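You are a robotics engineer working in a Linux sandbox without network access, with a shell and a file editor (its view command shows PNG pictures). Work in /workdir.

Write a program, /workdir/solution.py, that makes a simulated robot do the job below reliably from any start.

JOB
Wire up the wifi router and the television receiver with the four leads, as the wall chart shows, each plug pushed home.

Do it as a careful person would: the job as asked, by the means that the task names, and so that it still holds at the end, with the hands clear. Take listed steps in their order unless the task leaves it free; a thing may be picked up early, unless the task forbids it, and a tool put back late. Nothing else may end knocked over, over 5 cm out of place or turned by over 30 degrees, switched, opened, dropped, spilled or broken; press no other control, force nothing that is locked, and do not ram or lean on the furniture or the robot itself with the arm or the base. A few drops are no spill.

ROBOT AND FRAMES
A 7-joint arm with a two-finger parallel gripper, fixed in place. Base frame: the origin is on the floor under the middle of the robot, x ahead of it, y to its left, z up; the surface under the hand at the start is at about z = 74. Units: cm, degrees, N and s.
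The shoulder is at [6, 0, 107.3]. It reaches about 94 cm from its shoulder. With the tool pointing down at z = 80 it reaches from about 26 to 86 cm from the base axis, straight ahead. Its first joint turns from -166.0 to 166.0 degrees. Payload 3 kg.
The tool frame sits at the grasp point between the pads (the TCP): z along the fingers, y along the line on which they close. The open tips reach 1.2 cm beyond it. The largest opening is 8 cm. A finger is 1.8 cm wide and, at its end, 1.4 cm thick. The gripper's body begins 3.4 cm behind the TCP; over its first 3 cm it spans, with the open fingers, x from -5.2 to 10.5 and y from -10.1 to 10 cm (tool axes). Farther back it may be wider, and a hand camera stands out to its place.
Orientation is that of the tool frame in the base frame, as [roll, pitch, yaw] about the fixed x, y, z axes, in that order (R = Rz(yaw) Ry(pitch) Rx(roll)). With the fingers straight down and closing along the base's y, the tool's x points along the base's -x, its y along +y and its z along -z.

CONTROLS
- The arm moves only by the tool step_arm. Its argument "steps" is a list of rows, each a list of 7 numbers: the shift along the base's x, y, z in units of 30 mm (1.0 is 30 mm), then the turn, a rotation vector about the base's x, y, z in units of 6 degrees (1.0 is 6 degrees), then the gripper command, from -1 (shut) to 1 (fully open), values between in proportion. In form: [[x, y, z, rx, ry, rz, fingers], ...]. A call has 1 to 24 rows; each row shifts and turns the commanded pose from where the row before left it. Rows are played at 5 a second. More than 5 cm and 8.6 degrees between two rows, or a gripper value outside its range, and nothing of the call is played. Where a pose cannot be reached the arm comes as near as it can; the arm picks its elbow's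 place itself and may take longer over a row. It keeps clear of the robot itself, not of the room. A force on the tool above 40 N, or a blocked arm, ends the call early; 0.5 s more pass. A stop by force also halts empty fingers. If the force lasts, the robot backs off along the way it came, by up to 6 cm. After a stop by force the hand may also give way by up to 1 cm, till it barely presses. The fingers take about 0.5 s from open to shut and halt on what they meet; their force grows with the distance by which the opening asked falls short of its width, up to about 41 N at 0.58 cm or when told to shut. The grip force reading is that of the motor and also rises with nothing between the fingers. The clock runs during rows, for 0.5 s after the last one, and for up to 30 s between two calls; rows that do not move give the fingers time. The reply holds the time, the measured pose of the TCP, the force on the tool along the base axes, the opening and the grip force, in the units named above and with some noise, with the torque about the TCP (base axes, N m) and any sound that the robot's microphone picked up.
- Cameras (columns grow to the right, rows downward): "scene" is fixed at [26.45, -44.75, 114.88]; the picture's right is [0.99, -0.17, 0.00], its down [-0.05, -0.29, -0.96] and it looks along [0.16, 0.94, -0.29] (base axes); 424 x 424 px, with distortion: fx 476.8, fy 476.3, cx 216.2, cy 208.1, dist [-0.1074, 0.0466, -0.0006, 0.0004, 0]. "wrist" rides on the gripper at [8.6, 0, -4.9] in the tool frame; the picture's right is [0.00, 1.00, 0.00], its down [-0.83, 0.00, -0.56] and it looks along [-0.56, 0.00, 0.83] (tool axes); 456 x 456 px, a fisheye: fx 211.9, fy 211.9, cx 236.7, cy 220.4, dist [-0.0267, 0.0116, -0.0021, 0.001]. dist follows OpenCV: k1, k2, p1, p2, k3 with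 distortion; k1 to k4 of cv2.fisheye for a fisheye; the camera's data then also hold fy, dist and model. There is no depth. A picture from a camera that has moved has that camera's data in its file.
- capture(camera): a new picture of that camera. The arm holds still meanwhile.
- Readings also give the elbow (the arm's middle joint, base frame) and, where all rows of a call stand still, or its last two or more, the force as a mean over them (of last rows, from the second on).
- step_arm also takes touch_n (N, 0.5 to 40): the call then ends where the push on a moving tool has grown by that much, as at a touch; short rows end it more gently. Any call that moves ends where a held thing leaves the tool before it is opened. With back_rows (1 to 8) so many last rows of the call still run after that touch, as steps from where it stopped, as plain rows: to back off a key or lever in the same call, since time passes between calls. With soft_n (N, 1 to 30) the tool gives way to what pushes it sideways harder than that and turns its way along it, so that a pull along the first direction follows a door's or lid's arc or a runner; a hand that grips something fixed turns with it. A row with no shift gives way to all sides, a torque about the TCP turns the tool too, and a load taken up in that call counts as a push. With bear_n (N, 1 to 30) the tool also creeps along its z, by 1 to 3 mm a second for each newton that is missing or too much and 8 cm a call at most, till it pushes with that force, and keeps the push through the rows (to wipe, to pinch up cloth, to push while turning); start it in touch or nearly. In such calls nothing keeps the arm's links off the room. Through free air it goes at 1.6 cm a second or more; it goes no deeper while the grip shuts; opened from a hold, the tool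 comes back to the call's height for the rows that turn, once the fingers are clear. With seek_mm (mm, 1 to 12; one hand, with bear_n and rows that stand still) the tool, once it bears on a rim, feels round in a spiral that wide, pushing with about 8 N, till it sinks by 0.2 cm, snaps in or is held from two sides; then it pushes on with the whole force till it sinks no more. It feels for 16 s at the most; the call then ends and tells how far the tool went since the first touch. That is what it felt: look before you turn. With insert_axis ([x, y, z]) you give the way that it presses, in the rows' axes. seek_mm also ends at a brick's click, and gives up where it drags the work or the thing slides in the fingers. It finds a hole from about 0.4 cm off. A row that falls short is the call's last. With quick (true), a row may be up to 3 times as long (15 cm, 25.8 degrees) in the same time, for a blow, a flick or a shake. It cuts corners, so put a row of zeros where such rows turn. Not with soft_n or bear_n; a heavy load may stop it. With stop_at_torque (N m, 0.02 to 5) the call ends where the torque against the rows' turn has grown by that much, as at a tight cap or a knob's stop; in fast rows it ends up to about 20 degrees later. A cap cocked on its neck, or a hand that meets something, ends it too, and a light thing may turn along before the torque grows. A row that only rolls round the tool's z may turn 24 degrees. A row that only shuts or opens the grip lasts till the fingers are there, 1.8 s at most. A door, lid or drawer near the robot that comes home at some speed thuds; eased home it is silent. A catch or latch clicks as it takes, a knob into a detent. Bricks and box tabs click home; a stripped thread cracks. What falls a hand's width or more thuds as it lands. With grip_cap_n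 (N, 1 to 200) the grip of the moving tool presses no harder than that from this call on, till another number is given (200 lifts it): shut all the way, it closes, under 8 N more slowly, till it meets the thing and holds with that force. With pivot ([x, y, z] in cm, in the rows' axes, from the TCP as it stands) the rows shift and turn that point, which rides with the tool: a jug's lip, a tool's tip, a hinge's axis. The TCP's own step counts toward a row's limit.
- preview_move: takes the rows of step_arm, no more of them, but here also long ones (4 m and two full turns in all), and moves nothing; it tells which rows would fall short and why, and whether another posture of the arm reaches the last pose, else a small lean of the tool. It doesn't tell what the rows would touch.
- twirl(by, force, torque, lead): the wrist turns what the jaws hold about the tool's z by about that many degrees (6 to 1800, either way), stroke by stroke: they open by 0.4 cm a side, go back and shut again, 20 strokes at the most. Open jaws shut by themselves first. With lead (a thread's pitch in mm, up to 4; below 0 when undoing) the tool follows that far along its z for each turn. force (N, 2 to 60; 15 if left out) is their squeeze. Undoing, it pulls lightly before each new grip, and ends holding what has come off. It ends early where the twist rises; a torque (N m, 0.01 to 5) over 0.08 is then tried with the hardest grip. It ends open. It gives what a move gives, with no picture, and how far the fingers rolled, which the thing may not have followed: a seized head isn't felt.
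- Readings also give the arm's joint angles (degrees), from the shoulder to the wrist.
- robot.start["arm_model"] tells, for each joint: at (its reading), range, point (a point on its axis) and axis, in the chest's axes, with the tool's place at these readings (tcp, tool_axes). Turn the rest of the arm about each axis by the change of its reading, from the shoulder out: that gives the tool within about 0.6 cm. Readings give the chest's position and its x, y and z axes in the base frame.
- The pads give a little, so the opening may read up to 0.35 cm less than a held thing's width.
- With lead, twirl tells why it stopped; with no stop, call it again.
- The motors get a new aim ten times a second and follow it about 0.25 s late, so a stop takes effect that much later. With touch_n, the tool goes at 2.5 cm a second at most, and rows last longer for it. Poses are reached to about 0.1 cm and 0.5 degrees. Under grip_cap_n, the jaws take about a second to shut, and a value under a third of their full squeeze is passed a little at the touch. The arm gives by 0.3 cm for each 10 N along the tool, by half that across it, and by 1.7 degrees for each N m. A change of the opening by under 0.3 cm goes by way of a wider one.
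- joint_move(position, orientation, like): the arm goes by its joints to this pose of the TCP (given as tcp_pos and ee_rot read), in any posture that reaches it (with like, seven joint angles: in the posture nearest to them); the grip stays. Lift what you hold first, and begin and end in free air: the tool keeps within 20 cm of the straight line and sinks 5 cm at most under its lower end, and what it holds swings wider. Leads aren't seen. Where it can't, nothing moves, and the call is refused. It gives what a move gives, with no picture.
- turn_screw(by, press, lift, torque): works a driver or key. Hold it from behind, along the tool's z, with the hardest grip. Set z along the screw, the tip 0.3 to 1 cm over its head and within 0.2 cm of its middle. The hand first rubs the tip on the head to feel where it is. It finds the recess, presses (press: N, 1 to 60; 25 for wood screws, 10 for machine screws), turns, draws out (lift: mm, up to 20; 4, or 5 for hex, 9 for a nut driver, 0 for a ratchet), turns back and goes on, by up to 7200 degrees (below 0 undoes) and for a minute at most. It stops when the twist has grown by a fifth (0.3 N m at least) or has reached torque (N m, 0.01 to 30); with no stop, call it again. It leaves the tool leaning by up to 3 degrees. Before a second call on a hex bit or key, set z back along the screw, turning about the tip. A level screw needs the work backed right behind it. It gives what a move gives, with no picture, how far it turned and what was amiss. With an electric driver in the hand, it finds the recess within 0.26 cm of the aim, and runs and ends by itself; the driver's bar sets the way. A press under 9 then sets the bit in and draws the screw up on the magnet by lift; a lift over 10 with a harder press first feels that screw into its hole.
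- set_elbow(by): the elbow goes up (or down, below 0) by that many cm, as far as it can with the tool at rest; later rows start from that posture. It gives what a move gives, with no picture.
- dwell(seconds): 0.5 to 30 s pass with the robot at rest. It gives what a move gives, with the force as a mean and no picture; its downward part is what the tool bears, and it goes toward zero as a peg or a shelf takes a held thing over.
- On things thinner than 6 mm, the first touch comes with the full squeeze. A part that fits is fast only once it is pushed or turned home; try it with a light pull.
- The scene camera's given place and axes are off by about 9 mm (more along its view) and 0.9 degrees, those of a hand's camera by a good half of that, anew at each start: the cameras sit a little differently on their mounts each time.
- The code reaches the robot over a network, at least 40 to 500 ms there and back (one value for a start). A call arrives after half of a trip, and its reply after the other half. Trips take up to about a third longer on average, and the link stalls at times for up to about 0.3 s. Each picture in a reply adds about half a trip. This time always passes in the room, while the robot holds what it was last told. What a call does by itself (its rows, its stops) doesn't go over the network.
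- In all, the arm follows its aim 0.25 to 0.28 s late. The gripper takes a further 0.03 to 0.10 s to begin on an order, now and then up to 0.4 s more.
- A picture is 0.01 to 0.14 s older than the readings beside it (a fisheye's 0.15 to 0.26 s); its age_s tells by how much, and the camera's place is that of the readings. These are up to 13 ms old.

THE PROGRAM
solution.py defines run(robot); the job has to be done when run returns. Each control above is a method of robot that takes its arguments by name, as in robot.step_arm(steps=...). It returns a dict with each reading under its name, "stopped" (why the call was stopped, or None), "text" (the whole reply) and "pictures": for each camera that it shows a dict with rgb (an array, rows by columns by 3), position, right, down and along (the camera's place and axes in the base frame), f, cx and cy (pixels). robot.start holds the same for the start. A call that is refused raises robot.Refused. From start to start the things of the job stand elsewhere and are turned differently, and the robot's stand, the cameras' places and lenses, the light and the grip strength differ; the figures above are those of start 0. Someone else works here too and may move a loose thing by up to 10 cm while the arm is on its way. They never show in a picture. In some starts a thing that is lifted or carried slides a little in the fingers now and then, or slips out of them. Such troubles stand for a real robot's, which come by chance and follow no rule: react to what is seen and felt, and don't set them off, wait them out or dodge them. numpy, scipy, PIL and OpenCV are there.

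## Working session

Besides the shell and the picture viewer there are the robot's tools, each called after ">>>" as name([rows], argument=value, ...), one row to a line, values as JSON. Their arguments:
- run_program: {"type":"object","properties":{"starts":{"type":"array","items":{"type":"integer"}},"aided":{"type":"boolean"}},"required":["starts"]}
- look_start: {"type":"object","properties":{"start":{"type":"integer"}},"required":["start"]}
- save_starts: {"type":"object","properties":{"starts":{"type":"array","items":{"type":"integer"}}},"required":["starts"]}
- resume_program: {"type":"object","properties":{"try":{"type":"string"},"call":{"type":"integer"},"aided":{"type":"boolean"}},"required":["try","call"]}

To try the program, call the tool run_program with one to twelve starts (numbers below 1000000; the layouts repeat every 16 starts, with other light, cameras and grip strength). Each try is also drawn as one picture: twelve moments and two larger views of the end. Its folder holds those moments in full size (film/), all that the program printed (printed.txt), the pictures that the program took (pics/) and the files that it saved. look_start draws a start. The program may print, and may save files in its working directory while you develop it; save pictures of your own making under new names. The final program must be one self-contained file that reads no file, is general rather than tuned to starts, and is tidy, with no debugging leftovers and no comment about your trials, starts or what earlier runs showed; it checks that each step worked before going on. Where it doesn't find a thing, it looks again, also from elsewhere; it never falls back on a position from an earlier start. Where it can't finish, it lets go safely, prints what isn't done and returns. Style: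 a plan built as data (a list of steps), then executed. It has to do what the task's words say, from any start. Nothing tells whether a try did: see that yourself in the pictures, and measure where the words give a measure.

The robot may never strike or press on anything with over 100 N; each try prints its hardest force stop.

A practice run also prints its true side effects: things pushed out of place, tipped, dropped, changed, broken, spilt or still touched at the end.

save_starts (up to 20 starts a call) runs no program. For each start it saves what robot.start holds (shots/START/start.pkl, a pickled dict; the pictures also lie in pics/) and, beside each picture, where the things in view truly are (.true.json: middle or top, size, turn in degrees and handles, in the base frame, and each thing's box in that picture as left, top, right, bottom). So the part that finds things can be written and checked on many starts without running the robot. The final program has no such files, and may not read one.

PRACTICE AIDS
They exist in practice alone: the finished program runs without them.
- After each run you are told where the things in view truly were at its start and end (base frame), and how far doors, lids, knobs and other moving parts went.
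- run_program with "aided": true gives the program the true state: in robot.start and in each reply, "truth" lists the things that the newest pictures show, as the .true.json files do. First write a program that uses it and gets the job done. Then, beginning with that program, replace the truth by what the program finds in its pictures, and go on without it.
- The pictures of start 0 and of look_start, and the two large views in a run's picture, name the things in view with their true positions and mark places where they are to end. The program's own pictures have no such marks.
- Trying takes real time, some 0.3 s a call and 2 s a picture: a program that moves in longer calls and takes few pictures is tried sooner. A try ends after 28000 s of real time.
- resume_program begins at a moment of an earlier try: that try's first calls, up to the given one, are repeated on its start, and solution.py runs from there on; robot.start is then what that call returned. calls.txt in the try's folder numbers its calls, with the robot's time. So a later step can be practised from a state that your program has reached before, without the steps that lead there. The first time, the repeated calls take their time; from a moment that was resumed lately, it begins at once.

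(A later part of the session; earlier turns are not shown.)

```bash
cd /workdir && ls && ls src && wc -l src/*.py && cat src/a_head.py src/b_view.py src/c_bench.py
```

```text
dev.py
film.py
mkviews.py
mont.py
old
pics
runs
shim.py
shots
solution.py
src
start0
t_col.py
t_find.py
t_fit.py
t_kin.py
t_lay.py
t_model.py
t_plan.py
t_trace.py
v
x_cal.py
x_prim.py
x_run.py
a_head.py
b_view.py
c_bench.py
d_leads.py
e_plan.py
f_arm.py
g_job.py
  106 src/a_head.py
   84 src/b_view.py
  140 src/c_bench.py
  350 src/d_leads.py
  192 src/e_plan.py
   89 src/f_arm.py
  296 src/g_job.py
 1257 total
"""Wire the router and the television receiver to the network panel as the wall chart shows.

Lengths are in cm and angles in degrees. The bench frame has its origin on the desk under the
panel's middle socket: x runs along the boxes to the right, y into the wall and z up. A heading
is a turn about z, zero facing the wall.
"""
from dataclasses import dataclass, field, replace
from itertools import combinations

import cv2
import numpy as np
from scipy import ndimage, sparse
from scipy.sparse.csgraph import dijkstra
from scipy.optimize import least_squares
from scipy.spatial import cKDTree
from scipy.spatial.transform import Rotation

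UP = np.array([0.0, 0.0, 1.0])
INWARD = np.array([0.0, 1.0, 0.0])
ROUGH_DESK_Z = 74.0

# The equipment, in the bench frame.
SOCKET_Z = 3.6
SOCKETS = {
    "router WAN": (-31.0, "network"), "router LAN": (-26.0, "network"), "router POWER": (-21.0, "power"),
    "panel POWER": (-10.0, "power"), "panel WIFI": (-5.0, "network"), "panel PHONE": (0.0, "network"),
    "panel FILMS": (5.0, "network"), "panel SCREEN": (10.0, "video"),
    "receiver VIDEO": (21.0, "video"), "receiver USB": (26.0, "usb"), "receiver LAN": (31.0, "network"),
}
MOUTHS = {"network": (1.4, 1.0), "power": (0.75, 0.75), "video": (1.6, 0.62), "usb": (1.45, 0.65)}
WALL_Y = 10.5
CHART_SCALE = 0.818
CHART_LINES_Z = (17.2, 18.3)
CHART_INKS = {"red": (0.1, 1.0, 1.0), "black": (1.0, 1.0, 1.0), "yellow": (0.0, 0.2, 1.0), "blue": (1.0, 0.5, 0.0)}

# Coarse look of the bench: x range, y range, z range, samples along each, brightness, warmth.
PATCHES = [
    ((-32, -20), (1.5, 6.5), (7, 7), (6, 3, 1), 1.0, 0.2),
    ((-32, -20), (0, 0), (1.5, 5.5), (6, 1, 2), 0.8, 0.3),
    ((-11, 11), (1.5, 6.5), (7.5, 7.5), (8, 3, 1), 0.6, 0.0),
    ((-11, 11), (0, 0), (1.5, 5.5), (8, 1, 2), 0.4, 0.2),
    ((20, 32), (1.5, 6.5), (7, 7), (6, 3, 1), 0.2, 0.1),
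    ((20, 32), (0, 0), (1.5, 5.5), (6, 1, 2), 0.15, 0.4),
    ((-42, 42), (-26, -2), (0, 0), (12, 4, 1), 0.5, 1.0),
    ((-40, 40), (-1.5, -1.5), (0, 0), (16, 1, 1), 0.45, 1.0),
    ((-40, 40), (WALL_Y, WALL_Y), (9.5, 9.5), (16, 1, 1), 0.65, 0.3),
    ((-27, 27), (WALL_Y, WALL_Y), (15, 15), (10, 1, 1), 0.7, 0.3),
    ((-9, 9), (WALL_Y, WALL_Y), (21, 24), (4, 1, 2), 0.35, 0.2),
    ((17, 26), (WALL_Y, WALL_Y), (21, 24), (4, 1, 2), 0.18, 0.2),
]


class Trouble(Exception):
    """A step did not work out."""


def turn(axis, degrees):
    return Rotation.from_euler(axis, degrees, degrees=True).as_matrix()


def wrap(degrees):
    return (degrees + 180.0) % 360.0 - 180.0


def unit(vector):
    return vector / (np.linalg.norm(vector, axis=-1, keepdims=True) + 1e-12)


def cross(a, b):
    return a[..., 0] * b[..., 1] - a[..., 1] * b[..., 0]


def heading_of(direction):
    return np.degrees(np.arctan2(-direction[..., 0], direction[..., 1]))


@dataclass(frozen=True)
class Pose:
    """A place and the axes (columns) of a frame."""
    at: np.ndarray
    axes: np.ndarray

    def __matmul__(self, other):
        return Pose(self.apply(other.at), self.axes @ other.axes)

    def apply(self, points):
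        return np.asarray(points, float) @ self.axes.T + self.at

    def inverse(self):
        return Pose(-self.at @ self.axes, self.axes.T)

    def shifted(self, by):
        return Pose(self.at + by, self.axes)


def small_pose(six):
    """The pose of a shift and a rotation vector in degrees."""
    return Pose(np.array(six[:3], float), Rotation.from_rotvec(six[3:6], degrees=True).as_matrix())


def hand_pose(at, heading=0.0, lean=0.0, bank=0.0):
    """Fingers down, the camera behind them looking along the heading, the wrist leaning back and to the right."""
    down = np.array([[0.0, -1.0, 0.0], [-1.0, 0.0, 0.0], [0.0, 0.0, -1.0]])
    return Pose(np.array(at, float), turn("z", heading) @ turn("x", lean) @ turn("y", bank) @ down)


# ---------------------------------------------------------------------------------- pictures

@dataclass(frozen=True)
class View:
    """A picture with its lens and the pose of its camera."""
    rgb: np.ndarray
    lens: dict
    pose: Pose
    hand: Pose = None

    @staticmethod
    def of(picture, hand=None):
        left, _, right = np.linalg.svd(np.array([picture[k] for k in ("right", "down", "along")], float).T)
        lens = {k: picture.get(k) for k in ("f", "fy", "cx", "cy", "dist", "model")}
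        return View(np.asarray(picture["rgb"], np.float32), lens,
                    Pose(np.array(picture["position"], float), left @ right), hand)

    def project(self, points):
        local = (np.asarray(points, float) - self.pose.at) @ self.pose.axes
        x, y, z = local[..., 0], local[..., 1], local[..., 2]
        k = self.lens["dist"] if self.lens["dist"] is not None else np.zeros(5)
        if self.lens["model"] == "fisheye":
            radius = np.hypot(x, y) + 1e-9
            angle = np.arctan2(radius, z)
            square = angle * angle
            scale = angle * (1 + square * (k[0] + square * (k[1] + square * (k[2] + square * k[3])))) / radius
        else:
            z = np.maximum(z, 1e-3)
            square = np.minimum((x * x + y * y) / (z * z), 1.0)
            scale = (1 + square * (k[0] + square * k[1])) / z
        return np.stack([x * scale * self.lens["f"] + self.lens["cx"],
                         y * scale * (self.lens["fy"] or self.lens["f"]) + self.lens["cy"]], -1)

    def inside(self, pixels):
        rows, columns = self.rgb.shape[:2]
        x, y = pixels[..., 0], pixels[..., 1]
        within = (x > 1) & (y > 1) & (x < columns - 2) & (y < rows - 2)
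        if self.lens["model"] == "fisheye":
            within &= np.hypot(x - self.lens["cx"], y - self.lens["cy"]) < 1.06 * self.lens["f"]
        return within

    def sees(self, points, gap=None):
        """Whether points are in the picture and, with the fingers' gap given, not behind the hand."""
        seen = self.inside(self.project(points))
        if self.hand is not None and gap is not None:
            into_hand = self.hand.inverse()
            eye = into_hand.apply(self.pose.at)
            ray = into_hand.apply(points) - eye
            seen &= ray[..., 2] > -0.27 * ray[..., 0]
            for x in (1.2, -1.2):
                _, y, z = np.moveaxis(eye + ray * ((x - eye[0]) / np.minimum(ray[..., :1], -1e-6)), -1, 0)
                outer = gap / 2 + 1.8 + np.clip(-0.6 - z, 0.0, 3.0)
                seen &= ~((z < 1.65) & (np.abs(y) > gap / 2 - 0.4) & (np.abs(y) < outer))
        return seen

    def rays(self):
        """The direction of each pixel of a fisheye picture."""
        rows, columns = np.indices(self.rgb.shape[:2])
        flat = np.dstack([(columns - self.lens["cx"]) / self.lens["f"],
                          (rows - self.lens["cy"]) / (self.lens["fy"] or self.lens["f"])])
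        angles = np.linspace(0.0, 1.7, 200)
        radii = angles * np.polyval([*self.lens["dist"][3::-1], 1.0], angles ** 2)
        angle = np.interp(np.linalg.norm(flat, axis=-1, keepdims=True), radii, angles)
        return np.dstack([unit(flat) * np.sin(angle), np.cos(angle)]) @ self.pose.axes.T

    def sample(self, points, image=None, how=cv2.INTER_LINEAR):
        """The image at a 2D array of points."""
        pixels = self.project(points).astype(np.float32)
        return cv2.remap(self.rgb if image is None else image, pixels[..., 0], pixels[..., 1], how)


def grid(xs, ys, zs):
    return np.stack(np.meshgrid(xs, ys, zs, indexing="ij"), -1).squeeze()


def peak(score):
    """The place of a 2D array's maximum, to a fraction of a cell, and its value."""
    i, j = np.unravel_index(score.argmax(), score.shape)
    if not (0 < i < score.shape[0] - 1 and 0 < j < score.shape[1] - 1):
        return np.array([i, j], float), 0.0
    lines = score[i - 1:i + 2, j], score[i, j - 1:j + 2]
    return np.array([i, j]) + [0.5 * (a - c) / min(a - 2 * b + c, -1e-9) for a, b, c in lines], score[i, j]


# ---------------------------------------------------------------------------------- the bench

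def bench_likeness(views, places):
    """How well the pictures fit a bench at each place (x, y, heading), from -1 to 1."""
    points, wanted = [], []
    for xs, ys, zs, counts, brightness, warmth in PATCHES:
        patch = grid(*(np.linspace(*span, count) for span, count in zip((xs, ys, zs), counts))).reshape(-1, 3)
        points.append(patch)
        wanted.append(np.tile([np.log(brightness), warmth], (len(patch), 1)))
    points, wanted = np.vstack(points), np.vstack(wanted).astype(np.float32)
    total, weight = np.zeros(len(places)), np.zeros(len(places))
    for view in views:
        logs = np.log(cv2.GaussianBlur(view.rgb, (0, 0), 1.5) + 8.0)
        tones = np.dstack([logs.mean(2), logs[..., 0] - logs[..., 2]])
        for first in range(0, len(places), 2000):
            part = slice(first, first + 2000)
            x, y, heading = places[part].T[..., None]
            cos, sin = np.cos(np.radians(heading)), np.sin(np.radians(heading))
            world = np.stack(np.broadcast_arrays(x + cos * points[:, 0] - sin * points[:, 1],
                                                 y + sin * points[:, 0] + cos * points[:, 1],
                                                 ROUGH_DESK_Z + points[:, 2]), -1)
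            pixels = view.project(world).astype(np.float32)
            seen = view.inside(pixels)
            if view.hand is not None:
                seen &= pixels[..., 1] < view.lens["cy"] + 0.7 * view.lens["f"]
            seen = seen[..., None].astype(np.float32)
            count = seen.sum(1, keepdims=True) + 1e-3
            found = cv2.remap(tones, pixels[..., 0], pixels[..., 1], cv2.INTER_LINEAR)
            a, b = ((v - (v * seen).sum(1, keepdims=True) / count) * seen for v in (found, wanted))
            match = (a * b).sum(1) / np.sqrt(((a * a).sum(1) + 1.0) * ((b * b).sum(1) + 1.0))
            share = count.ravel() / len(points)
            total[part] += match.mean(1) * share
            weight[part] += share
    return total / np.maximum(weight, 0.6 * len(views))


def locate_bench(views):
    """Search all round the robot for the row of boxes; gives its pose in the base frame and the fit."""
    aside, ahead, heading = grid(np.arange(-45, 46, 3.0), np.arange(39, 94, 3.0),
                                 np.arange(-180, 180, 5.0)).reshape(-1, 3).T
    cos, sin = np.cos(np.radians(heading)), np.sin(np.radians(heading))
    places = np.c_[cos * aside - sin * ahead, sin * aside + cos * ahead, heading]
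    steps = grid(*[np.arange(-2.0, 3.0)] * 3).reshape(-1, 3)
    for keep, size in ((20, 1.2), (3, 0.5), (1, 0.25)):
        best = places[np.argsort(-bench_likeness(views, places))[:keep]]
        places = (best[:, None] + steps * size).reshape(-1, 3)
    fits = bench_likeness(views, places)
    x, y, heading = places[fits.argmax()]
    return Pose(np.array([x, y, ROUGH_DESK_Z]), turn("z", heading)), fits.max()


CELL = 0.05


def socket_likeness(view, name, reach, depth=0.0):
    """How much each place (x, z) within reach of a socket's own looks like that socket."""
    x, kind = SOCKETS[name]
    width, height = MOUTHS[kind]
    half_x, half_z, margin = 25, 19, int(round(reach / CELL))
    across, up = np.abs(grid(np.arange(-half_x, half_x + 1), np.arange(-half_z, half_z + 1), 0)[..., :2]
                        * CELL).transpose(2, 0, 1)
    beyond = np.hypot(across, up) - width / 2 if kind == "power" else np.maximum(across - width / 2, up - height / 2)
    outlined = name.startswith("receiver")
    pattern = np.exp(-(beyond / 0.07) ** 2) if outlined else np.clip(0.5 + beyond / CELL, 0, 1)
    ray = np.array([x, depth, SOCKET_Z]) - view.pose.at
    blur = 0.7 * np.linalg.norm(ray) / view.lens["f"] / CELL
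    pattern = ndimage.gaussian_filter(pattern, blur * np.hypot(ray[[0, 2]], ray[1]) / ray[1], mode="nearest")
    points = grid(x + CELL * np.arange(-half_x - margin, half_x + margin + 1), depth,
                  SOCKET_Z + CELL * np.arange(-half_z - margin, half_z + margin + 1))
    patch = view.sample(points, view.rgb.mean(2), cv2.INTER_CUBIC)
    return cv2.matchTemplate(patch, pattern.astype(np.float32), cv2.TM_CCOEFF_NORMED)


def match_socket_row(view):
    """The shift of the whole row of sockets from where it is thought to be, and how well it fits."""
    best, reach = (0.0, np.zeros(3)), 6.0
    margin = int(round(reach / CELL))
    for depth in np.arange(-5.0, 5.1, 0.5):
        maps = [socket_likeness(view, name, reach, depth)[:, margin - 35:margin + 36]
                for name in SOCKETS if not name.startswith("receiver")]
        place, fit = peak(np.mean([ndimage.maximum_filter(m, 5) + m for m in maps], 0) / 2)
        if fit > best[0]:
            best = fit, np.array([(place[0] - margin) * CELL, depth, (place[1] - 35) * CELL])
    return best[1], best[0]


def find_sockets(view, reach, gap):
    """The pixel of each socket that shows clearly."""
    found = {}
    for name, (x, _) in SOCKETS.items():
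        centre = np.array([x, 0.0, SOCKET_Z])
        ray = centre - view.pose.at
        around = centre + grid([-1.2, 0, 1.2], 0, [-0.9, 0.9]).reshape(-1, 3)
        if np.linalg.norm(ray) > 32 or unit(ray)[1] < 0.55 or not view.sees(around, gap).all():
            continue
        place, fit = peak(socket_likeness(view, name, reach))
        if fit > (0.55 if name.startswith("receiver") else 0.75):
            aside, up = place * CELL - reach
            found[name] = view.project(centre + [aside, 0.0, up])
    return found


def fit_bench(sightings, bench):
    """Fit the bench's pose and the hand camera's seat to sockets seen in views (base frame)."""
    def poses(values):
        return bench @ small_pose([*values[:3], 0, 0, values[3]]), small_pose(values[4:])

    def misfit(values):
        frame, seat = poses(values)
        errors = [(replace(view, pose=view.pose @ seat).project(
            frame.apply([[SOCKETS[name][0], 0.0, SOCKET_Z] for name in found])) - list(found.values())).ravel()
            for view, found in sightings]
        expected = [(frame.at[2] - ROUGH_DESK_Z) / 1.0, *(values[4:7] / 0.8), *(values[7:] / 0.8)]
        return np.concatenate([*errors, 0.3 * np.array(expected)])

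    result = least_squares(misfit, np.zeros(10), loss="soft_l1", f_scale=0.4)
    return *poses(result.x), float(np.median(np.abs(result.fun[:-7])))


def chart_line(view, name):
    """The colour of the line that the wall chart draws down from a socket, or None."""
    x = CHART_SCALE * SOCKETS[name][0]
    strip = np.log(view.sample(grid(np.arange(x - 1.1, x + 1.1, 0.1), WALL_Y, np.linspace(*CHART_LINES_Z, 6))) + 10.0)
    ink = np.quantile(strip.reshape(-1, 3), 0.75, axis=0) - strip
    strength = np.sort(ink.max(2), 1)[:, 1]
    if strength.max() < 0.3:
        return None
    absorbed = unit(ink[strength.argmax()].mean(0))
    return max(CHART_INKS, key=lambda colour: absorbed @ unit(np.array(CHART_INKS[colour])))


def read_chart(views):
    """For each lead its two sockets, the left one first; None unless the reading makes sense."""
    lines = {name: chart_line(min(views, key=lambda view: abs(view.pose.at[0] - CHART_SCALE * x)), name)
             for name, (x, _) in SOCKETS.items()}
    wiring = {colour: [name for name in SOCKETS if lines[name] == colour] for colour in LEADS}
    fits = all([SOCKETS[name][1] for name in names] == [LEADS[colour]] * 2 for colour, names in wiring.items())
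    return wiring if fits else None
```

```bash
cd /workdir && cat src/d_leads.py
```

```text
# ---------------------------------------------------------------------------------- the leads

@dataclass(frozen=True)
class PlugShape:
    """A plug's frame is in the middle of its body: x across, y toward the nose, z up."""
    width: float
    height: float
    length: float
    nose_length: float
    nose_width: float
    nose_height: float

    @property
    def tip(self):
        return np.array([0.0, self.length / 2 + self.nose_length, 0.0])

    @property
    def tail(self):
        return np.array([0.0, -self.length / 2 - BOOT_LENGTH, 0.0])


SHAPES = {"network": PlugShape(1.6, 1.5, 3.0, 1.2, 1.2, 0.8),
          "power": PlugShape(1.3, 1.3, 3.0, 0.95, 0.55, 0.55),
          "video": PlugShape(2.1, 1.3, 3.0, 0.9, 1.4, 0.45)}
LEADS = {"red": "power", "black": "video", "yellow": "network", "blue": "network"}
CABLE_LENGTHS = {"red": 27.8, "black": 27.8, "yellow": 47.7, "blue": 47.7}
CABLE_RADIUS = 0.27
BOOT_LENGTH = 1.2
DESK_FRONT_Y, DESK_HALF_X = -29.0, 44.5
STEP = 0.4


def desk_tone(view, gap):
    """The desk's log colour in a picture, which tells the light."""
    points = grid(np.arange(-43, 43, 0.7), np.arange(DESK_FRONT_Y + 2, -1, 0.7), 0)
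    ray = points - view.pose.at
    weight = view.sees(points, gap) / np.linalg.norm(ray, axis=-1) ** 2
    logs = np.log(view.sample(points) + 10.0).reshape(-1, 3)
    order = np.argsort(logs, axis=0)
    middle = (np.cumsum(weight.ravel()[order], 0) < weight.sum() / 2).sum(0)
    return np.take_along_axis(logs, order, 0)[np.minimum(middle, len(logs) - 1), range(3)]


def over(value, limit, width):
    """A soft step from 0 to 1."""
    return np.clip(0.5 + (value - limit) / width, 0.0, 1.0).astype(np.float32)


@dataclass(frozen=True)
class Sight:
    """A view with, for each lead, how far each pixel has its colour and whether that can be trusted."""
    view: View
    gap: float
    masks: dict
    trust: dict

    @staticmethod
    def of(view, gap):
        logs = np.log(view.rgb + 10.0) - desk_tone(view, gap)
        light, redder, bluer = logs.mean(-1), logs[..., 0] - logs[..., 1], logs[..., 2] - logs[..., 1]
        cold = bluer - redder
        eye, rays = view.pose.at, view.rays()
        behind = eye + rays * (eye[2] / np.maximum(-rays[..., 2:], 1e-3))
        on_desk = behind[..., 1] > DESK_FRONT_Y + 0.3
        masks = {"red": over(redder + 0.35 * bluer, 0.36, 0.4),
                 "yellow": over(-bluer - 0.5 * redder, 0.42, 0.45) * over(-redder, -0.35, 0.2),
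                 "blue": over(cold, 0.8, 0.5) * over(-redder, 0.25, 0.2),
                 "black": over(cold - 0.45 * light, 0.55, 0.35) * over(-light, 0.12, 0.25)}
        masks["yellow"] *= np.maximum(on_desk, over(logs[..., 1], 0.05, 0.3))
        masks["black"] *= 1 - cv2.dilate(over(cold, 1.05, 0.2), np.ones((5, 5)))
        dark_line = cv2.morphologyEx(np.minimum(light, 0.15), cv2.MORPH_BLACKHAT, np.ones((9, 9)))
        coloured = cv2.dilate(np.maximum(masks["red"], masks["blue"]), np.ones((5, 5)))
        masks["black"] = np.maximum(masks["black"], over(dark_line, 0.5, 0.3) * np.clip(1 - 2 * coloured, 0, 1))
        clear = view.sees(eye + 20.0 * rays, gap)
        trust = {colour: clear.astype(np.float32) for colour in LEADS}
        trust["black"] *= on_desk & (behind[..., 1] < -0.3) & (np.abs(behind[..., 0]) < DESK_HALF_X - 1)
        return Sight(view, gap, masks, trust)

    def mask(self, colour, points):
        """The colour's mask at a 2D array of points, and where it can be trusted."""
        both = self.view.sample(points, np.dstack([self.masks[colour], self.trust[colour]]))
        return both[..., 0], both[..., 1] > 0.99


MAP_CELL = 0.2
MAP_X, MAP_Y = np.arange(-52, 52, MAP_CELL), np.arange(-40, 0, MAP_CELL)
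LEVELS = np.arange(0.25, 4.7, 0.3)


def carve(sights):
    """For each lead, how surely each cell of the space over the desk has its colour in all pictures."""
    shape = (len(LEVELS), len(MAP_X), len(MAP_Y), len(LEADS))
    total, weight = np.full(shape, 0.03 * np.log(0.2), np.float32), np.full(shape, 0.03, np.float32)
    for sight in sights:
        masks, trust = (np.dstack([layers[colour] for colour in LEADS]) for layers in (sight.masks, sight.trust))
        bright = cv2.dilate(masks * np.float32([colour != "black" for colour in LEADS]), np.ones((3, 3)))
        hidden = np.clip(bright.sum(-1, keepdims=True) - bright, 0, 1) * (1 - masks)
        trust = trust * (1 - 0.9 * hidden)
        logs = np.log(0.06 + 0.94 * np.minimum(cv2.GaussianBlur(masks, (0, 0), 0.6) * 1.15, 1.0))
        near = slice(*np.searchsorted(MAP_X, sight.view.pose.at[0] + np.array([-30, 30])))
        for level, height in enumerate(LEVELS):
            points = grid(MAP_X[near], MAP_Y, height).astype(np.float32)
            pixels = sight.view.project(points).astype(np.float32)
            nearness = np.minimum(500.0 / ((points - sight.view.pose.at) ** 2).sum(-1, keepdims=True), 1.0) ** 2
            share = cv2.remap(trust, pixels, None, cv2.INTER_LINEAR) * nearness.astype(np.float32)
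            total[level, near] += share * cv2.remap(logs, pixels, None, cv2.INTER_LINEAR)
            weight[level, near] += share
    volumes = np.exp(total / weight) * (1 - 0.02 * LEVELS.astype(np.float32))[:, None, None, None]
    return dict(zip(LEADS, np.moveaxis(volumes, -1, 0)))


def map_cells(points):
    return (np.asarray(points)[..., :2] - [MAP_X[0], MAP_Y[0]]) / MAP_CELL


def resample(line, step):
    along = np.r_[0.0, np.cumsum(np.linalg.norm(np.diff(line, axis=0), axis=1))]
    places = np.linspace(0.0, along[-1], max(int(round(along[-1] / step)), 1) + 1)
    return np.stack([np.interp(places, along, values) for values in line.T], 1)


def trace_cable(volume, start, end):
    """The centre line of a cable between two points, and the share of it that shows."""
    layer = volume.max(0)
    cost = 1.0 / (0.02 + (0.5 * layer + 0.5 * ndimage.gaussian_filter(layer, 1.0)) ** 3)
    index = np.arange(cost.size).reshape(cost.shape)
    first = np.concatenate([index[1:-1, 1:-1].ravel()] * 4)
    second = np.concatenate([np.roll(index, step, (0, 1))[1:-1, 1:-1].ravel() for step in ((1, 0), (0, 1), (1, 1), (1, -1))])
    lengths = np.repeat([1.0, 1.0, 2 ** 0.5, 2 ** 0.5], len(first) // 4) * (cost.flat[first] + cost.flat[second])
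    source, node = (index[tuple(np.clip(np.round(map_cells(p)).astype(int), 2, np.subtract(cost.shape, 3)))]
                    for p in (start, end))
    graph = sparse.csr_matrix((lengths, (first, second)), shape=(cost.size, cost.size))
    before = dijkstra(graph, directed=False, indices=source, return_predecessors=True)[1]
    path = [node]
    while path[-1] != source:
        path.append(before[path[-1]])
    i, j = np.unravel_index(path[::-1] + [node], cost.shape)
    column = ndimage.gaussian_filter1d(volume[:, i, j], 4.0, axis=1) ** 8
    heights = ndimage.median_filter(LEVELS @ column / column.sum(0), 15, mode="nearest")
    line = ndimage.gaussian_filter1d(np.c_[MAP_X[i], MAP_Y[j], heights], 2.5, axis=0, mode="nearest")
    return resample(line, STEP), float((layer[i, j] > 0.4).mean())


def spot_plugs(volume, shape):
    """Plug-like places in a lead's volume, best first, as (fit, pose)."""
    thick = np.minimum(volume[:-3], volume[3:])
    solid, anything = thick.max(0), volume.max(0)
    cells = np.arange(-18, 19) * MAP_CELL
    best, headings = np.full(solid.shape, -1.0, np.float32), np.zeros(solid.shape)
    for heading in range(-180, 180, 10):
        x, y = np.moveaxis(grid(cells, cells, 0) @ turn("z", heading), -1, 0)[:2]
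        x, half, end = np.abs(x), shape.width / 2, shape.length / 2
        body = [(0.8, (x < half - 0.1) & (np.abs(y) < end - 0.1)),
                (-0.45, (x > half + 0.3) & (x < half + 0.8) & (np.abs(y) < end)),
                (-0.25, (x > 0.6) & (x < half + 0.4) & (y < -end - 0.6) & (y > -end - 1.8)),
                (-0.3, (x < half) & (y > end + 1.1) & (y < end + 1.8))]
        tail = [(0.25, (x < 0.25) & (y < -end - 0.5) & (y > -end - 2.1))]
        score = sum(cv2.filter2D(layer, -1, sum(w * part / part.sum() for w, part in parts).astype(np.float32))
                    for layer, parts in ((solid, body), (anything, tail)))
        headings[score > best] = heading
        best = np.maximum(best, score)
    spots = []
    for i, j in np.argwhere((best == ndimage.maximum_filter(best, 13)) & (best > 0.45)):
        column = volume[:, max(i - 1, 0):i + 2, max(j - 1, 0):j + 2].mean((1, 2)) ** 4
        height = max(LEVELS @ column / column.sum() - 0.4, shape.height / 2)
        spots.append((float(best[i, j]), Pose(np.array([MAP_X[i], MAP_Y[j], height]), turn("z", headings[i, j]))))
    return sorted(spots, key=lambda spot: -spot[0])


def to_segment(points, start, end):
    """The distance of points from a segment, and how far along it they are."""
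    along = np.clip((points - start) @ (end - start) / ((end - start) @ (end - start) + 1e-12), 0, 1)
    return np.linalg.norm(points - start - along[..., None] * (end - start), axis=-1), along


class Outline:
    """A plug's silhouette in one sight, on a plane through the plug that faces the camera."""

    def __init__(self, sight, colour, pose):
        self.shape = shape = SHAPES[LEADS[colour]]
        self.eye = sight.view.pose.at
        self.range = np.linalg.norm(pose.at - self.eye)
        ahead = unit(pose.at - self.eye)
        right = unit(np.cross(sight.view.pose.axes[:, 1], ahead))
        self.axes = np.c_[right, np.cross(ahead, right), ahead]
        self.pixel = self.range / sight.view.lens["f"]
        cells = np.arange(-3.6, 3.6, max(self.pixel, 0.055))
        plane = grid(cells, cells, self.range)
        points = self.eye + plane @ self.axes.T
        mask, used = sight.mask(colour, points)
        for other in LEADS:
            if other not in (colour, "black"):
                used &= ~ndimage.binary_dilation(sight.mask(other, points)[0] > 0.5, iterations=2)
        flat, end = plane[..., :2], shape.length / 2
        depth = self.distance(flat, pose)
        used &= depth < 0.5
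        cable = self.flatten(pose.apply([[0, -end - BOOT_LENGTH - 0.5, 0], [0, -end - 4, -0.3]]))[0]
        used &= to_segment(flat, *cable)[0] > 0.55
        if colour == "black":
            nose = self.box_distance(flat, pose, (0, end + shape.nose_length / 2, 0),
                                     (shape.nose_width, shape.nose_length, shape.nose_height))
            used &= (nose > 0.25) | (depth < -0.15)
        self.flat, self.mask = flat[used], mask[used]

    def flatten(self, points):
        local = (points - self.eye) @ self.axes
        scale = self.range / np.maximum(local[:, 2], 1.0)
        return local[:, :2] * scale[:, None], scale

    def box_distance(self, flat, pose, middle, size, rounding=0.2):
        corners = middle + grid(*[(-1, 1)] * 3).reshape(-1, 3) * (np.array(size) / 2 - rounding)
        corners = self.flatten(pose.apply(corners))[0]
        corners = corners[cv2.convexHull(corners.astype(np.float32), returnPoints=False).ravel()]
        edges = list(zip(corners, np.roll(corners, -1, 0)))
        distance = np.min([to_segment(flat, a, b)[0] for a, b in edges], 0)
        inside = np.all([(flat - a) @ [a[1] - b[1], b[0] - a[0]] > 0 for a, b in edges], 0)
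        return np.where(inside, -distance, distance) - rounding

    def distance(self, flat, pose):
        """How far points of the plane lie outside the body and its boot."""
        shape = self.shape
        body = self.box_distance(flat, pose, (0, 0, 0), (shape.width, shape.length, shape.height))
        ends, scale = self.flatten(pose.apply([[0, -shape.length / 2, 0], [0, -shape.length / 2 - BOOT_LENGTH, 0]]))
        distance, along = to_segment(flat, *ends)
        return np.minimum(body, distance - (0.43 * scale[0] * (1 - along) + 0.3 * scale[1] * along))

    def drawn(self, pose, blur=0.8):
        return 0.5 - 0.5 * np.tanh(self.distance(self.flat, pose) / (blur * self.pixel))


def fit_plug(sights, colour, guess, spread=(3, 3, 0.3, 6, 6, 60)):
    """Fit a plug's pose, trusting the guess within the spread (shifts and turns in its own axes).

    Gives the pose and the overlap of the silhouettes in the sight that fits worst."""
    values, spread = np.zeros(6), np.array(spread, float)
    for blur in (3.0, 1.5, 0.8):
        outlines = [Outline(sight, colour, guess @ small_pose(values)) for sight in sights]
        outlines = [outline for outline in outlines if len(outline.mask) > 60]
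        if not outlines:
            return guess, 0.0

        def misfit(trial):
            pose = guess @ small_pose(trial)
            return np.concatenate([o.drawn(pose, blur) - o.mask for o in outlines] + [0.7 * trial / spread])

        values = least_squares(misfit, values, x_scale=[0.1, 0.1, 0.1, 4, 4, 4], max_nfev=10, ftol=1e-3).x
    pose = guess @ small_pose(values)
    pairs = [(outline.drawn(pose), outline.mask) for outline in outlines]
    return pose, min(np.minimum(*pair).sum() / (np.maximum(*pair).sum() + 20.0) for pair in pairs)


@dataclass(frozen=True)
class Lead:
    """A lead's plugs, the left one first, whether each is in its socket, and the line from one to the other."""
    colour: str
    plugs: tuple
    seated: tuple
    line: np.ndarray

    @property
    def shape(self):
        return SHAPES[LEADS[self.colour]]

    def outline(self, skip=None):
        """Points on the lead, each standing for a ball of the cable's radius; skip leaves out those near a place."""
        shape = self.shape
        half = np.array([shape.width, shape.length, shape.height]) / 2 - CABLE_RADIUS
        body = grid(np.linspace(-half[0], half[0], 3), np.linspace(-half[1], half[1], 5), half[2]).reshape(-1, 3)
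        nose = shape.tip + grid([-shape.nose_width / 4, shape.nose_width / 4], [-0.8, -CABLE_RADIUS], 0.1).reshape(-1, 3)
        parts = [plug.apply(np.vstack([body, nose])) for plug in self.plugs]
        points = np.vstack([parts[0], self.line, parts[1]])
        places = np.r_[np.zeros(len(parts[0])), np.arange(len(self.line)), np.full(len(parts[1]), len(self.line) - 1)]
        return points if skip is None else points[np.abs(places - skip) * STEP > 3.6]


def seated_pose(colour, socket):
    return Pose(np.array([SOCKETS[socket][0], -SHAPES[LEADS[colour]].length / 2, SOCKET_Z]), np.eye(3))


def nearest_sights(sights, point, count):
    def awkwardness(sight):
        ray = sight.view.pose.at - point
        return np.linalg.norm(ray[:2]) / ray[2] + 5.0 * (not sight.view.sees(point[None], sight.gap)[0])
    return sorted(sights, key=awkwardness)[:count]


def find_lead(sights, volume, colour, sockets):
    """The lead of a colour, or None where no two plugs are joined by a cable of the right length."""
    shape = SHAPES[LEADS[colour]]
    homes = [seated_pose(colour, socket) for socket in sockets]
    seated = []
    for home in homes:
        points = home.apply(np.linspace(shape.tail, (0, -shape.length / 2, 0), 6))
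        cells = [(points[:, 2] - LEVELS[0]) / (LEVELS[1] - LEVELS[0]), *map_cells(points).T]
        seated.append(bool(ndimage.map_coordinates(volume, cells, order=1).mean() > 0.6))
    taken = [home for home, there in zip(homes, seated) if there]
    spots = [spot for _, spot in spot_plugs(volume, shape)
             if all(np.linalg.norm((spot.at - home.at)[:2]) > 3.0 for home in taken)] if len(taken) < 2 else []
    loose = []
    for spot in spots[:4]:
        plug, overlap = fit_plug(nearest_sights(sights, spot.at, 3), colour, spot, (1, 1, 0.5, 8, 8, 20))
        if overlap > 0.62:
            loose.append(plug)
        if len(loose) + len(taken) == 2:
            break
    else:
        if len(taken) < 2:
            return None
    plugs = [home if there else loose.pop() for home, there in zip(homes, seated)]
    cable, shown = trace_cable(volume, *(plug.apply(shape.tail) for plug in plugs))
    if shown < 0.6 or abs(len(cable) * STEP / CABLE_LENGTHS[colour] - 1) > 0.25:
        return None
    line = resample(np.vstack([plugs[0].at, plugs[0].apply(shape.tail), cable[2:-2],
                               plugs[1].apply(shape.tail), plugs[1].at]), STEP)
    bends = wrap(np.diff(heading_of(np.diff(line[::3], axis=0)))).sum()
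    if not taken and bends + 3.0 * (line[-1, 0] - line[0, 0]) < 0:
        plugs, line = plugs[::-1], line[::-1]
    return Lead(colour, tuple(plugs), tuple(seated), line)


@dataclass(frozen=True)
class Crossing:
    upper: str
    lower: str
    at: np.ndarray


def find_crossings(sights, first, second):
    """Where two leads cross, and which is on top there."""
    a, b = first.line[:, None], second.line[None]
    steps_a, steps_b, between = np.diff(a, axis=0), np.diff(b, axis=1), b[:, :-1] - a[:-1]
    slant = cross(steps_a, steps_b) + 1e-12
    shares = np.array([cross(between, steps_b), cross(between, steps_a)]) / slant
    crossings = []
    for i, j in np.argwhere(((shares >= 0) & (shares < 1)).all(0)):
        at = first.line[i] + shares[0, i, j] * steps_a[i, 0]
        rise = at[2] - second.line[j, 2]
        at[2] = max(at[2], second.line[j, 2], 0.65)
        if abs(rise) < 1.0:
            rise = 0.0
            for sight in nearest_sights(sights, at, 3):
                middle = np.log(sight.view.sample(at[None, None])[0] + 10.0)
                for sign, line, k in ((-1, first.line, i), (1, second.line, j)):
                    beside = line[np.clip(k + np.array([-4, -3, 4, 5]), 0, len(line) - 1)]
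                    rise += sign * np.linalg.norm(np.log(sight.view.sample(beside[None])[0] + 10.0) - middle, axis=1).min()
        colours = first.colour, second.colour
        crossings.append(Crossing(*(colours if rise > 0 else colours[::-1]), at))
    return crossings
```

```bash
cd /workdir && cat src/e_plan.py src/f_arm.py
```

```text
# ---------------------------------------------------------------------------------- making room

NODE_SPACING = 1.8
STIFFNESS = 4000.0
PLUG_DRAG = 14.0
GRIP_BACK = 0.3
PLUG_GRIP_Z = 1.5
FINGERTIP = 1.2
CABLE_OPENING = 1.5
HAND_CORNERS = np.array([(side * across, ahead) for side in (-1, 1)
                         for across, ahead in ((10.1, 2.4), (3.0, 5.0), (10.1, -3.4), (3.0, -10.8))])


def follow(nodes, pinned, held, moves):
    """Foresee a cable's shapes as pairs of its nodes are led along: stiff, of fixed length, dragging on the desk.

    held gives the first node of the pair for each trial, moves its shift for each step and trial."""
    count, trials = len(nodes), len(held)
    differ = np.diff(np.eye(count), axis=0)
    lengths = np.linalg.norm(differ @ nodes, axis=1)
    rest = np.radians(wrap(np.diff(heading_of(differ @ nodes))))
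    stiffness = np.sqrt(STIFFNESS / NODE_SPACING * np.r_[10.0, np.ones(count - 4), 10.0])
    drag = np.r_[PLUG_DRAG, np.full(count - 2, NODE_SPACING), PLUG_DRAG]
    led = np.abs(np.arange(count) - held[:, None] - 0.5) < 1
    fixed = led | np.r_[[pinned[0]] * 2, [False] * (count - 4), [pinned[1]] * 2]
    shapes, slid = [np.tile(nodes, (trials, 1, 1))], np.full((trials, count), 0.5)
    for move in moves:
        goal = shapes[-1] + led[..., None] * move[:, None]
        shape = shapes[-1]
        for _ in range(3):
            edges = differ @ shape
            sizes = np.linalg.norm(edges, axis=-1, keepdims=True)
            stretch, swing = ((differ[:, :, None] * rates[:, :, None]).reshape(trials, count - 1, -1)
                              for rates in (edges / sizes, edges[..., ::-1] * [-1, 1] / sizes ** 2))
            rates = np.hstack([40.0 * stretch, stiffness[:, None] * np.diff(swing, axis=1)])
            strain = np.hstack([40.0 * (sizes[..., 0] - lengths),
                                stiffness * (np.radians(wrap(np.diff(heading_of(edges)))) - rest)])
            hold = np.repeat(np.where(fixed, 1e5, drag / slid), 2, axis=1)
            pull = hold * (goal - shape).reshape(trials, -1) - (strain[:, None] @ rates)[:, 0]
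            matrix = rates.transpose(0, 2, 1) @ rates + hold[..., None] * np.eye(2 * count)
            shape = shape + np.linalg.solve(matrix, pull[..., None]).reshape(shape.shape)
            slid = np.linalg.norm(shape - shapes[-1], axis=-1) + 0.05
        shapes.append(shape)
    return np.array(shapes[1:])


def finger_room(at, ahead, opening, tips_z, things):
    """How far the fingers, coming down at each place, stay from the nearest of the things."""
    things = things[things[:, 2] + CABLE_RADIUS > tips_z - 0.15]
    if not len(things):
    offsets, above = things[:, :2] - at[:, None], things[:, 2] + CABLE_RADIUS - tips_z
    along = np.abs((offsets * ahead[:, None]).sum(-1)) - 0.9 - 0.08 * above
    across = np.abs(cross(offsets, ahead[:, None])) - opening / 2 - 1.4 - np.clip(above - 1.8, 0.0, 3.0)
    room = np.hypot(along.clip(0), across.clip(0)) + np.maximum(along, across).clip(max=0)
    return room.min(1) - CABLE_RADIUS


def box_room(at, ahead):
    """How far the hand, gripping on the desk, stays in front of the boxes."""
    return -at[:, 1] - (ahead * [-1, 1] @ HAND_CORNERS.T).max(1)


def short_of(margins, wanted):
    return np.clip(wanted - np.asarray(margins), 0.0, None)


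@dataclass(frozen=True)
class Drag:
    """Take a cable at a place, lift it so far and move it along."""
    colour: str
    at: np.ndarray
    heading: float
    lift: float
    shift: np.ndarray


@dataclass(frozen=True)
class Scene:
    """The leads as last seen, and what follows from that for the hand."""
    leads: dict
    crossings: list
    wiring: dict
    shoulder: np.ndarray

    def others(self, colour):
        return [lead for lead in self.leads.values() if lead.colour != colour]

    def things(self, colour):
        return np.vstack([lead.outline() for lead in self.others(colour)])

    def lies_on(self, upper, lower):
        return any((crossing.upper, crossing.lower) == (upper, lower) for crossing in self.crossings)

    def nodes(self, colour):
        return resample(self.leads[colour].line, NODE_SPACING)

    def distance(self, colour, points):
        """How far points lie from a lead, seen from above."""
        return np.minimum(cKDTree(self.leads[colour].line[:, :2]).query(points, distance_upper_bound=5.0)[0], 5.0)

    def plug_margins(self, colour, end, shapes, things):
        """For each shape of a lead, by how much a plug meets each need for being picked up; below zero it fails."""
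        ordered = shapes[:, ::-1] if end else shapes
        ahead = unit(ordered[:, 0] - ordered[:, 1])
        at = ordered[:, 0] - GRIP_BACK * ahead
        route = np.linspace(at, np.tile([SOCKETS[self.wiring[colour][end]][0], -6.0], (len(at), 1)), 40, axis=1)
        hooked = np.zeros(len(at), bool)
        for other in self.others(colour):
            if all(other.seated) and not (self.lies_on(colour, other.colour) and not self.lies_on(other.colour, colour)):
                hooked |= (self.distance(other.colour, shapes).min(1) < 1.0) & (self.distance(other.colour, route).min(1) < 1.0)
        opening = self.leads[colour].shape.width + 0.9
        return np.array([finger_room(at, ahead, opening, PLUG_GRIP_Z - FINGERTIP, things) - 0.2,
                         box_room(at, ahead) - 0.2,
                         0.5 * (np.linalg.norm(at - self.shoulder, axis=1) - 37.0),
                         np.minimum(at[:, 1] - DESK_FRONT_Y, DESK_HALF_X - np.abs(at[:, 0])) - 1.5,
                         0.1 * (80.0 - np.abs(heading_of(ahead))),
                         np.where(hooked, -3.0, 3.0)])

    def is_free(self, colour, end):
        """Whether a plug lies level where it can be picked up and carried to its socket."""
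        lead = self.leads[colour]
        plug = lead.plugs[end]
        things = np.vstack([self.things(colour), lead.outline(skip=end * (len(lead.line) - 1))])
        level = plug.at[2] < lead.shape.height / 2 + 0.6 and plug.axes[2, 2] > np.cos(np.radians(18))
        return level and self.plug_margins(colour, end, self.nodes(colour)[None, :, :2], things).min() > 0

    def plugs_cost(self, colour, shapes, weights):
        """How badly the loose plugs of each shape of a lead lie."""
        things = self.things(colour)[::2]
        return sum(weight * short_of(self.plug_margins(colour, end, shapes, things), 1.8).sum(0)
                   for end, weight in enumerate(weights) if not self.leads[colour].seated[end])

    def grips(self, colour):
        """The places where the fingers can take a cable, as (node, hand's place, direction, room)."""
        lead, nodes, found = self.leads[colour], self.nodes(colour), []
        for node in range(2, len(nodes) - 3):
            at = (nodes[node] + nodes[node + 1]) / 2
            at[2] = max(FINGERTIP + 0.1, at[2] - 0.3)
            ahead = unit((nodes[node + 1] - nodes[node])[:2])
            ahead *= 1 if ahead @ [-0.15, 1.0] > 0 else -1
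            things = np.vstack([self.things(colour), lead.outline(skip=(node + 0.5) * NODE_SPACING / STEP)])
            room = min(finger_room(at[None, :2], ahead[None], CABLE_OPENING, at[2] - FINGERTIP, things)[0],
                       box_room(at[None, :2], ahead[None])[0])
            held_by_socket = any(seated and span * NODE_SPACING < 13.0
                                 for seated, span in zip(lead.seated, (node, len(nodes) - 2 - node)))
            on_desk = at[1] > DESK_FRONT_Y - 0.3 and np.linalg.norm(at[:2] - self.shoulder) > 29.0
            if room > 0.25 and on_desk and not held_by_socket:
                found.append((node, at, ahead, room))
        return found

    def best_drag(self, colour, cost_of, shunned=()):
        """The drag of a lead that leads to the shape of least cost, or None."""
        lead, nodes = self.leads[colour], self.nodes(colour)[:, :2]
        unders = [crossing.at[:2] for crossing in self.crossings if crossing.lower == colour]
        directions = turn("z", np.arange(0.0, 360.0, 15.0)[:, None])[:, :2, 0]
        distances = np.arange(2.0, 47.0, 2.0)
        shifts = distances[:, None, None] * directions
        best, grips = (np.inf, None), self.grips(colour)
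        for node, at, ahead, room in grips[::1 + len(grips) // 12]:
            hop = all(np.linalg.norm(place - at[:2]) > 14.0 for place in unders)
            places = (at[:2] + shifts).reshape(-1, 2)
            aheads = np.tile(ahead, (len(places), 1))
            blocking = [other.outline() for other in self.others(colour)
                        if not hop or (any(other.seated) and not self.lies_on(colour, other.colour))]
            middles = places - np.tile(directions, (len(distances), 1))
            clear = np.min([box_room(places, aheads), places[:, 1] - DESK_FRONT_Y - 0.5, DESK_HALF_X - np.abs(places[:, 0]),
                            *(finger_room(p, aheads, 0.5, 0.3, things) - 0.2 for things in blocking for p in (places, middles))], 0)
            clear = np.minimum.accumulate(clear.reshape(shifts.shape[:2])).ravel() > 0
            clear &= finger_room(places, aheads, CABLE_OPENING, 0.3, self.things(colour)) > 0.1
            for seated, index, span in zip(lead.seated, (0, -1), (node, len(nodes) - 2 - node)):
                if seated:
                    clear &= np.linalg.norm(places - nodes[index] + [0, 4], axis=1) < (span * NODE_SPACING - 4) * 0.92
            if not clear.any():
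                continue
            steps = clear.nonzero()[0].max() // len(directions) + 1
            shapes = follow(nodes, lead.seated, np.full(len(directions), node), [2.0 * directions] * steps)
            shapes, moved = shapes.reshape(-1, *nodes.shape)[clear[:steps * len(directions)]], shifts.reshape(-1, 2)[clear]
            loose = shapes[:, [index for index, seated in zip((0, -1), lead.seated) if not seated]]
            cost = cost_of(shapes) + 0.04 * np.linalg.norm(moved, axis=1) + short_of(room, 0.8)
            cost += 3.0 * short_of([loose[..., 1] - DESK_FRONT_Y, DESK_HALF_X - np.abs(loose[..., 0]), -loose[..., 1]], 4.0).sum((0, 2))
            cost += 0.5 * short_of(shapes[..., 1].min(1), DESK_FRONT_Y - 2.0)
            cost += 0.15 * short_of(np.linalg.norm(at[:2] - self.shoulder), 38.0)
            cost += sum(3.0 * (np.linalg.norm(at - place) < 3.0) for place in shunned)
            for other in self.others(colour):
                if not any(other.seated) and not self.lies_on(colour, other.colour):
                    cost += short_of(self.distance(other.colour, shapes).min(1), 1.5)
            if cost.min() < best[0]:
                best = cost.min(), Drag(colour, at, float(heading_of(ahead)), 4.0 if hop else 0.3, moved[cost.argmin()])
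        return best[1]


# ---------------------------------------------------------------------------------- the arm

class Arm:
    """The robot, spoken to in the bench frame."""

    def __init__(self, robot):
        self.robot = robot
        self.reading = robot.start
        self.bench = small_pose(np.zeros(6))
        self.seat = small_pose(np.zeros(6))
        self.aim = self.measured()
        self.opening = 8.0
        self.clicked = False

    def measured(self):
        return Pose(np.array(self.reading["tcp_pos"], float), turn("xyz", self.reading["ee_rot"]))

    @property
    def pose(self):
        return self.bench.inverse() @ self.measured()

    @property
    def shoulder(self):
        return self.bench.inverse().apply([*self.robot.start["arm_model"]["point"][0][:2], 0.0])[:2]

    @property
    def gap(self):
        return float(self.reading["finger_gap"])

    def row(self, shift=(0, 0, 0), twist=(0, 0, 0)):
        return [float(v) for v in (*np.divide(shift, 3.0), *np.divide(twist, 6.0), self.opening / 4.0 - 1.0)]

    def play(self, rows, **options):
        """Play rows; False if the robot ended them early or fell short."""
        for first in range(0, len(rows), 24):
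            self.reading = self.robot.step_arm(steps=rows[first:first + 24], **options)
            self.clicked |= any(word in line for line in self.reading["text"].splitlines() if line.startswith("heard")
                                for word in ("snap", "click"))
            if self.reading["stopped"] or "out of reach" in self.reading["text"]:
                self.aim = self.measured()
                return False
        return True

    def move(self, *poses, pace=3.5, rest=3, **options):
        """Go through the poses in straight lines, at so many cm a row, and settle."""
        rows = []
        for pose in poses:
            goal = self.bench @ pose
            shift = goal.at - self.aim.at
            twist = Rotation.from_matrix(goal.axes @ self.aim.axes.T).as_rotvec(degrees=True)
            count = int(max(1, np.ceil(np.linalg.norm(shift) / pace), np.ceil(np.linalg.norm(twist) / 7.0)))
            rows += [self.row(shift / count, twist / count)] * count
            self.aim = goal
        arrived = self.play(rows + [self.row()] * rest, **options)
        if arrived and rest:
            error = self.aim.inverse() @ self.measured()
            self.aim = self.aim @ small_pose(np.r_[error.at, Rotation.from_matrix(error.axes).as_rotvec(degrees=True)] / 2)
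        return arrived

    def go(self, *poses, **options):
        """A move that is expected to meet nothing."""
        if not self.move(*poses, **options):
            raise Trouble(self.reading["stopped"] or "a place is out of reach")

    def set_fingers(self, opening):
        self.opening = float(np.clip(opening, 0.0, 8.0))
        self.play([self.row()] * 3)

    def rise(self, height):
        """Go straight up to a height, and somewhat away from the wall."""
        pose = self.pose
        if pose.at[2] < height:
            first = pose.shifted([0.0, 0.0, min(4.0, height - pose.at[2])])
            self.move(first, Pose(np.array([pose.at[0], min(pose.at[1], -5.0), height]), pose.axes), rest=0)

    def raw_view(self):
        return View.of(self.robot.capture(camera="wrist")["pictures"]["wrist"], self.measured())

    def in_bench(self, raw):
        into = self.bench.inverse()
        return replace(raw, pose=into @ raw.pose @ self.seat, hand=into @ raw.hand)

    def look(self):
        return self.in_bench(self.raw_view())

    def sight(self):
        return Sight.of(self.look(), self.gap)
```

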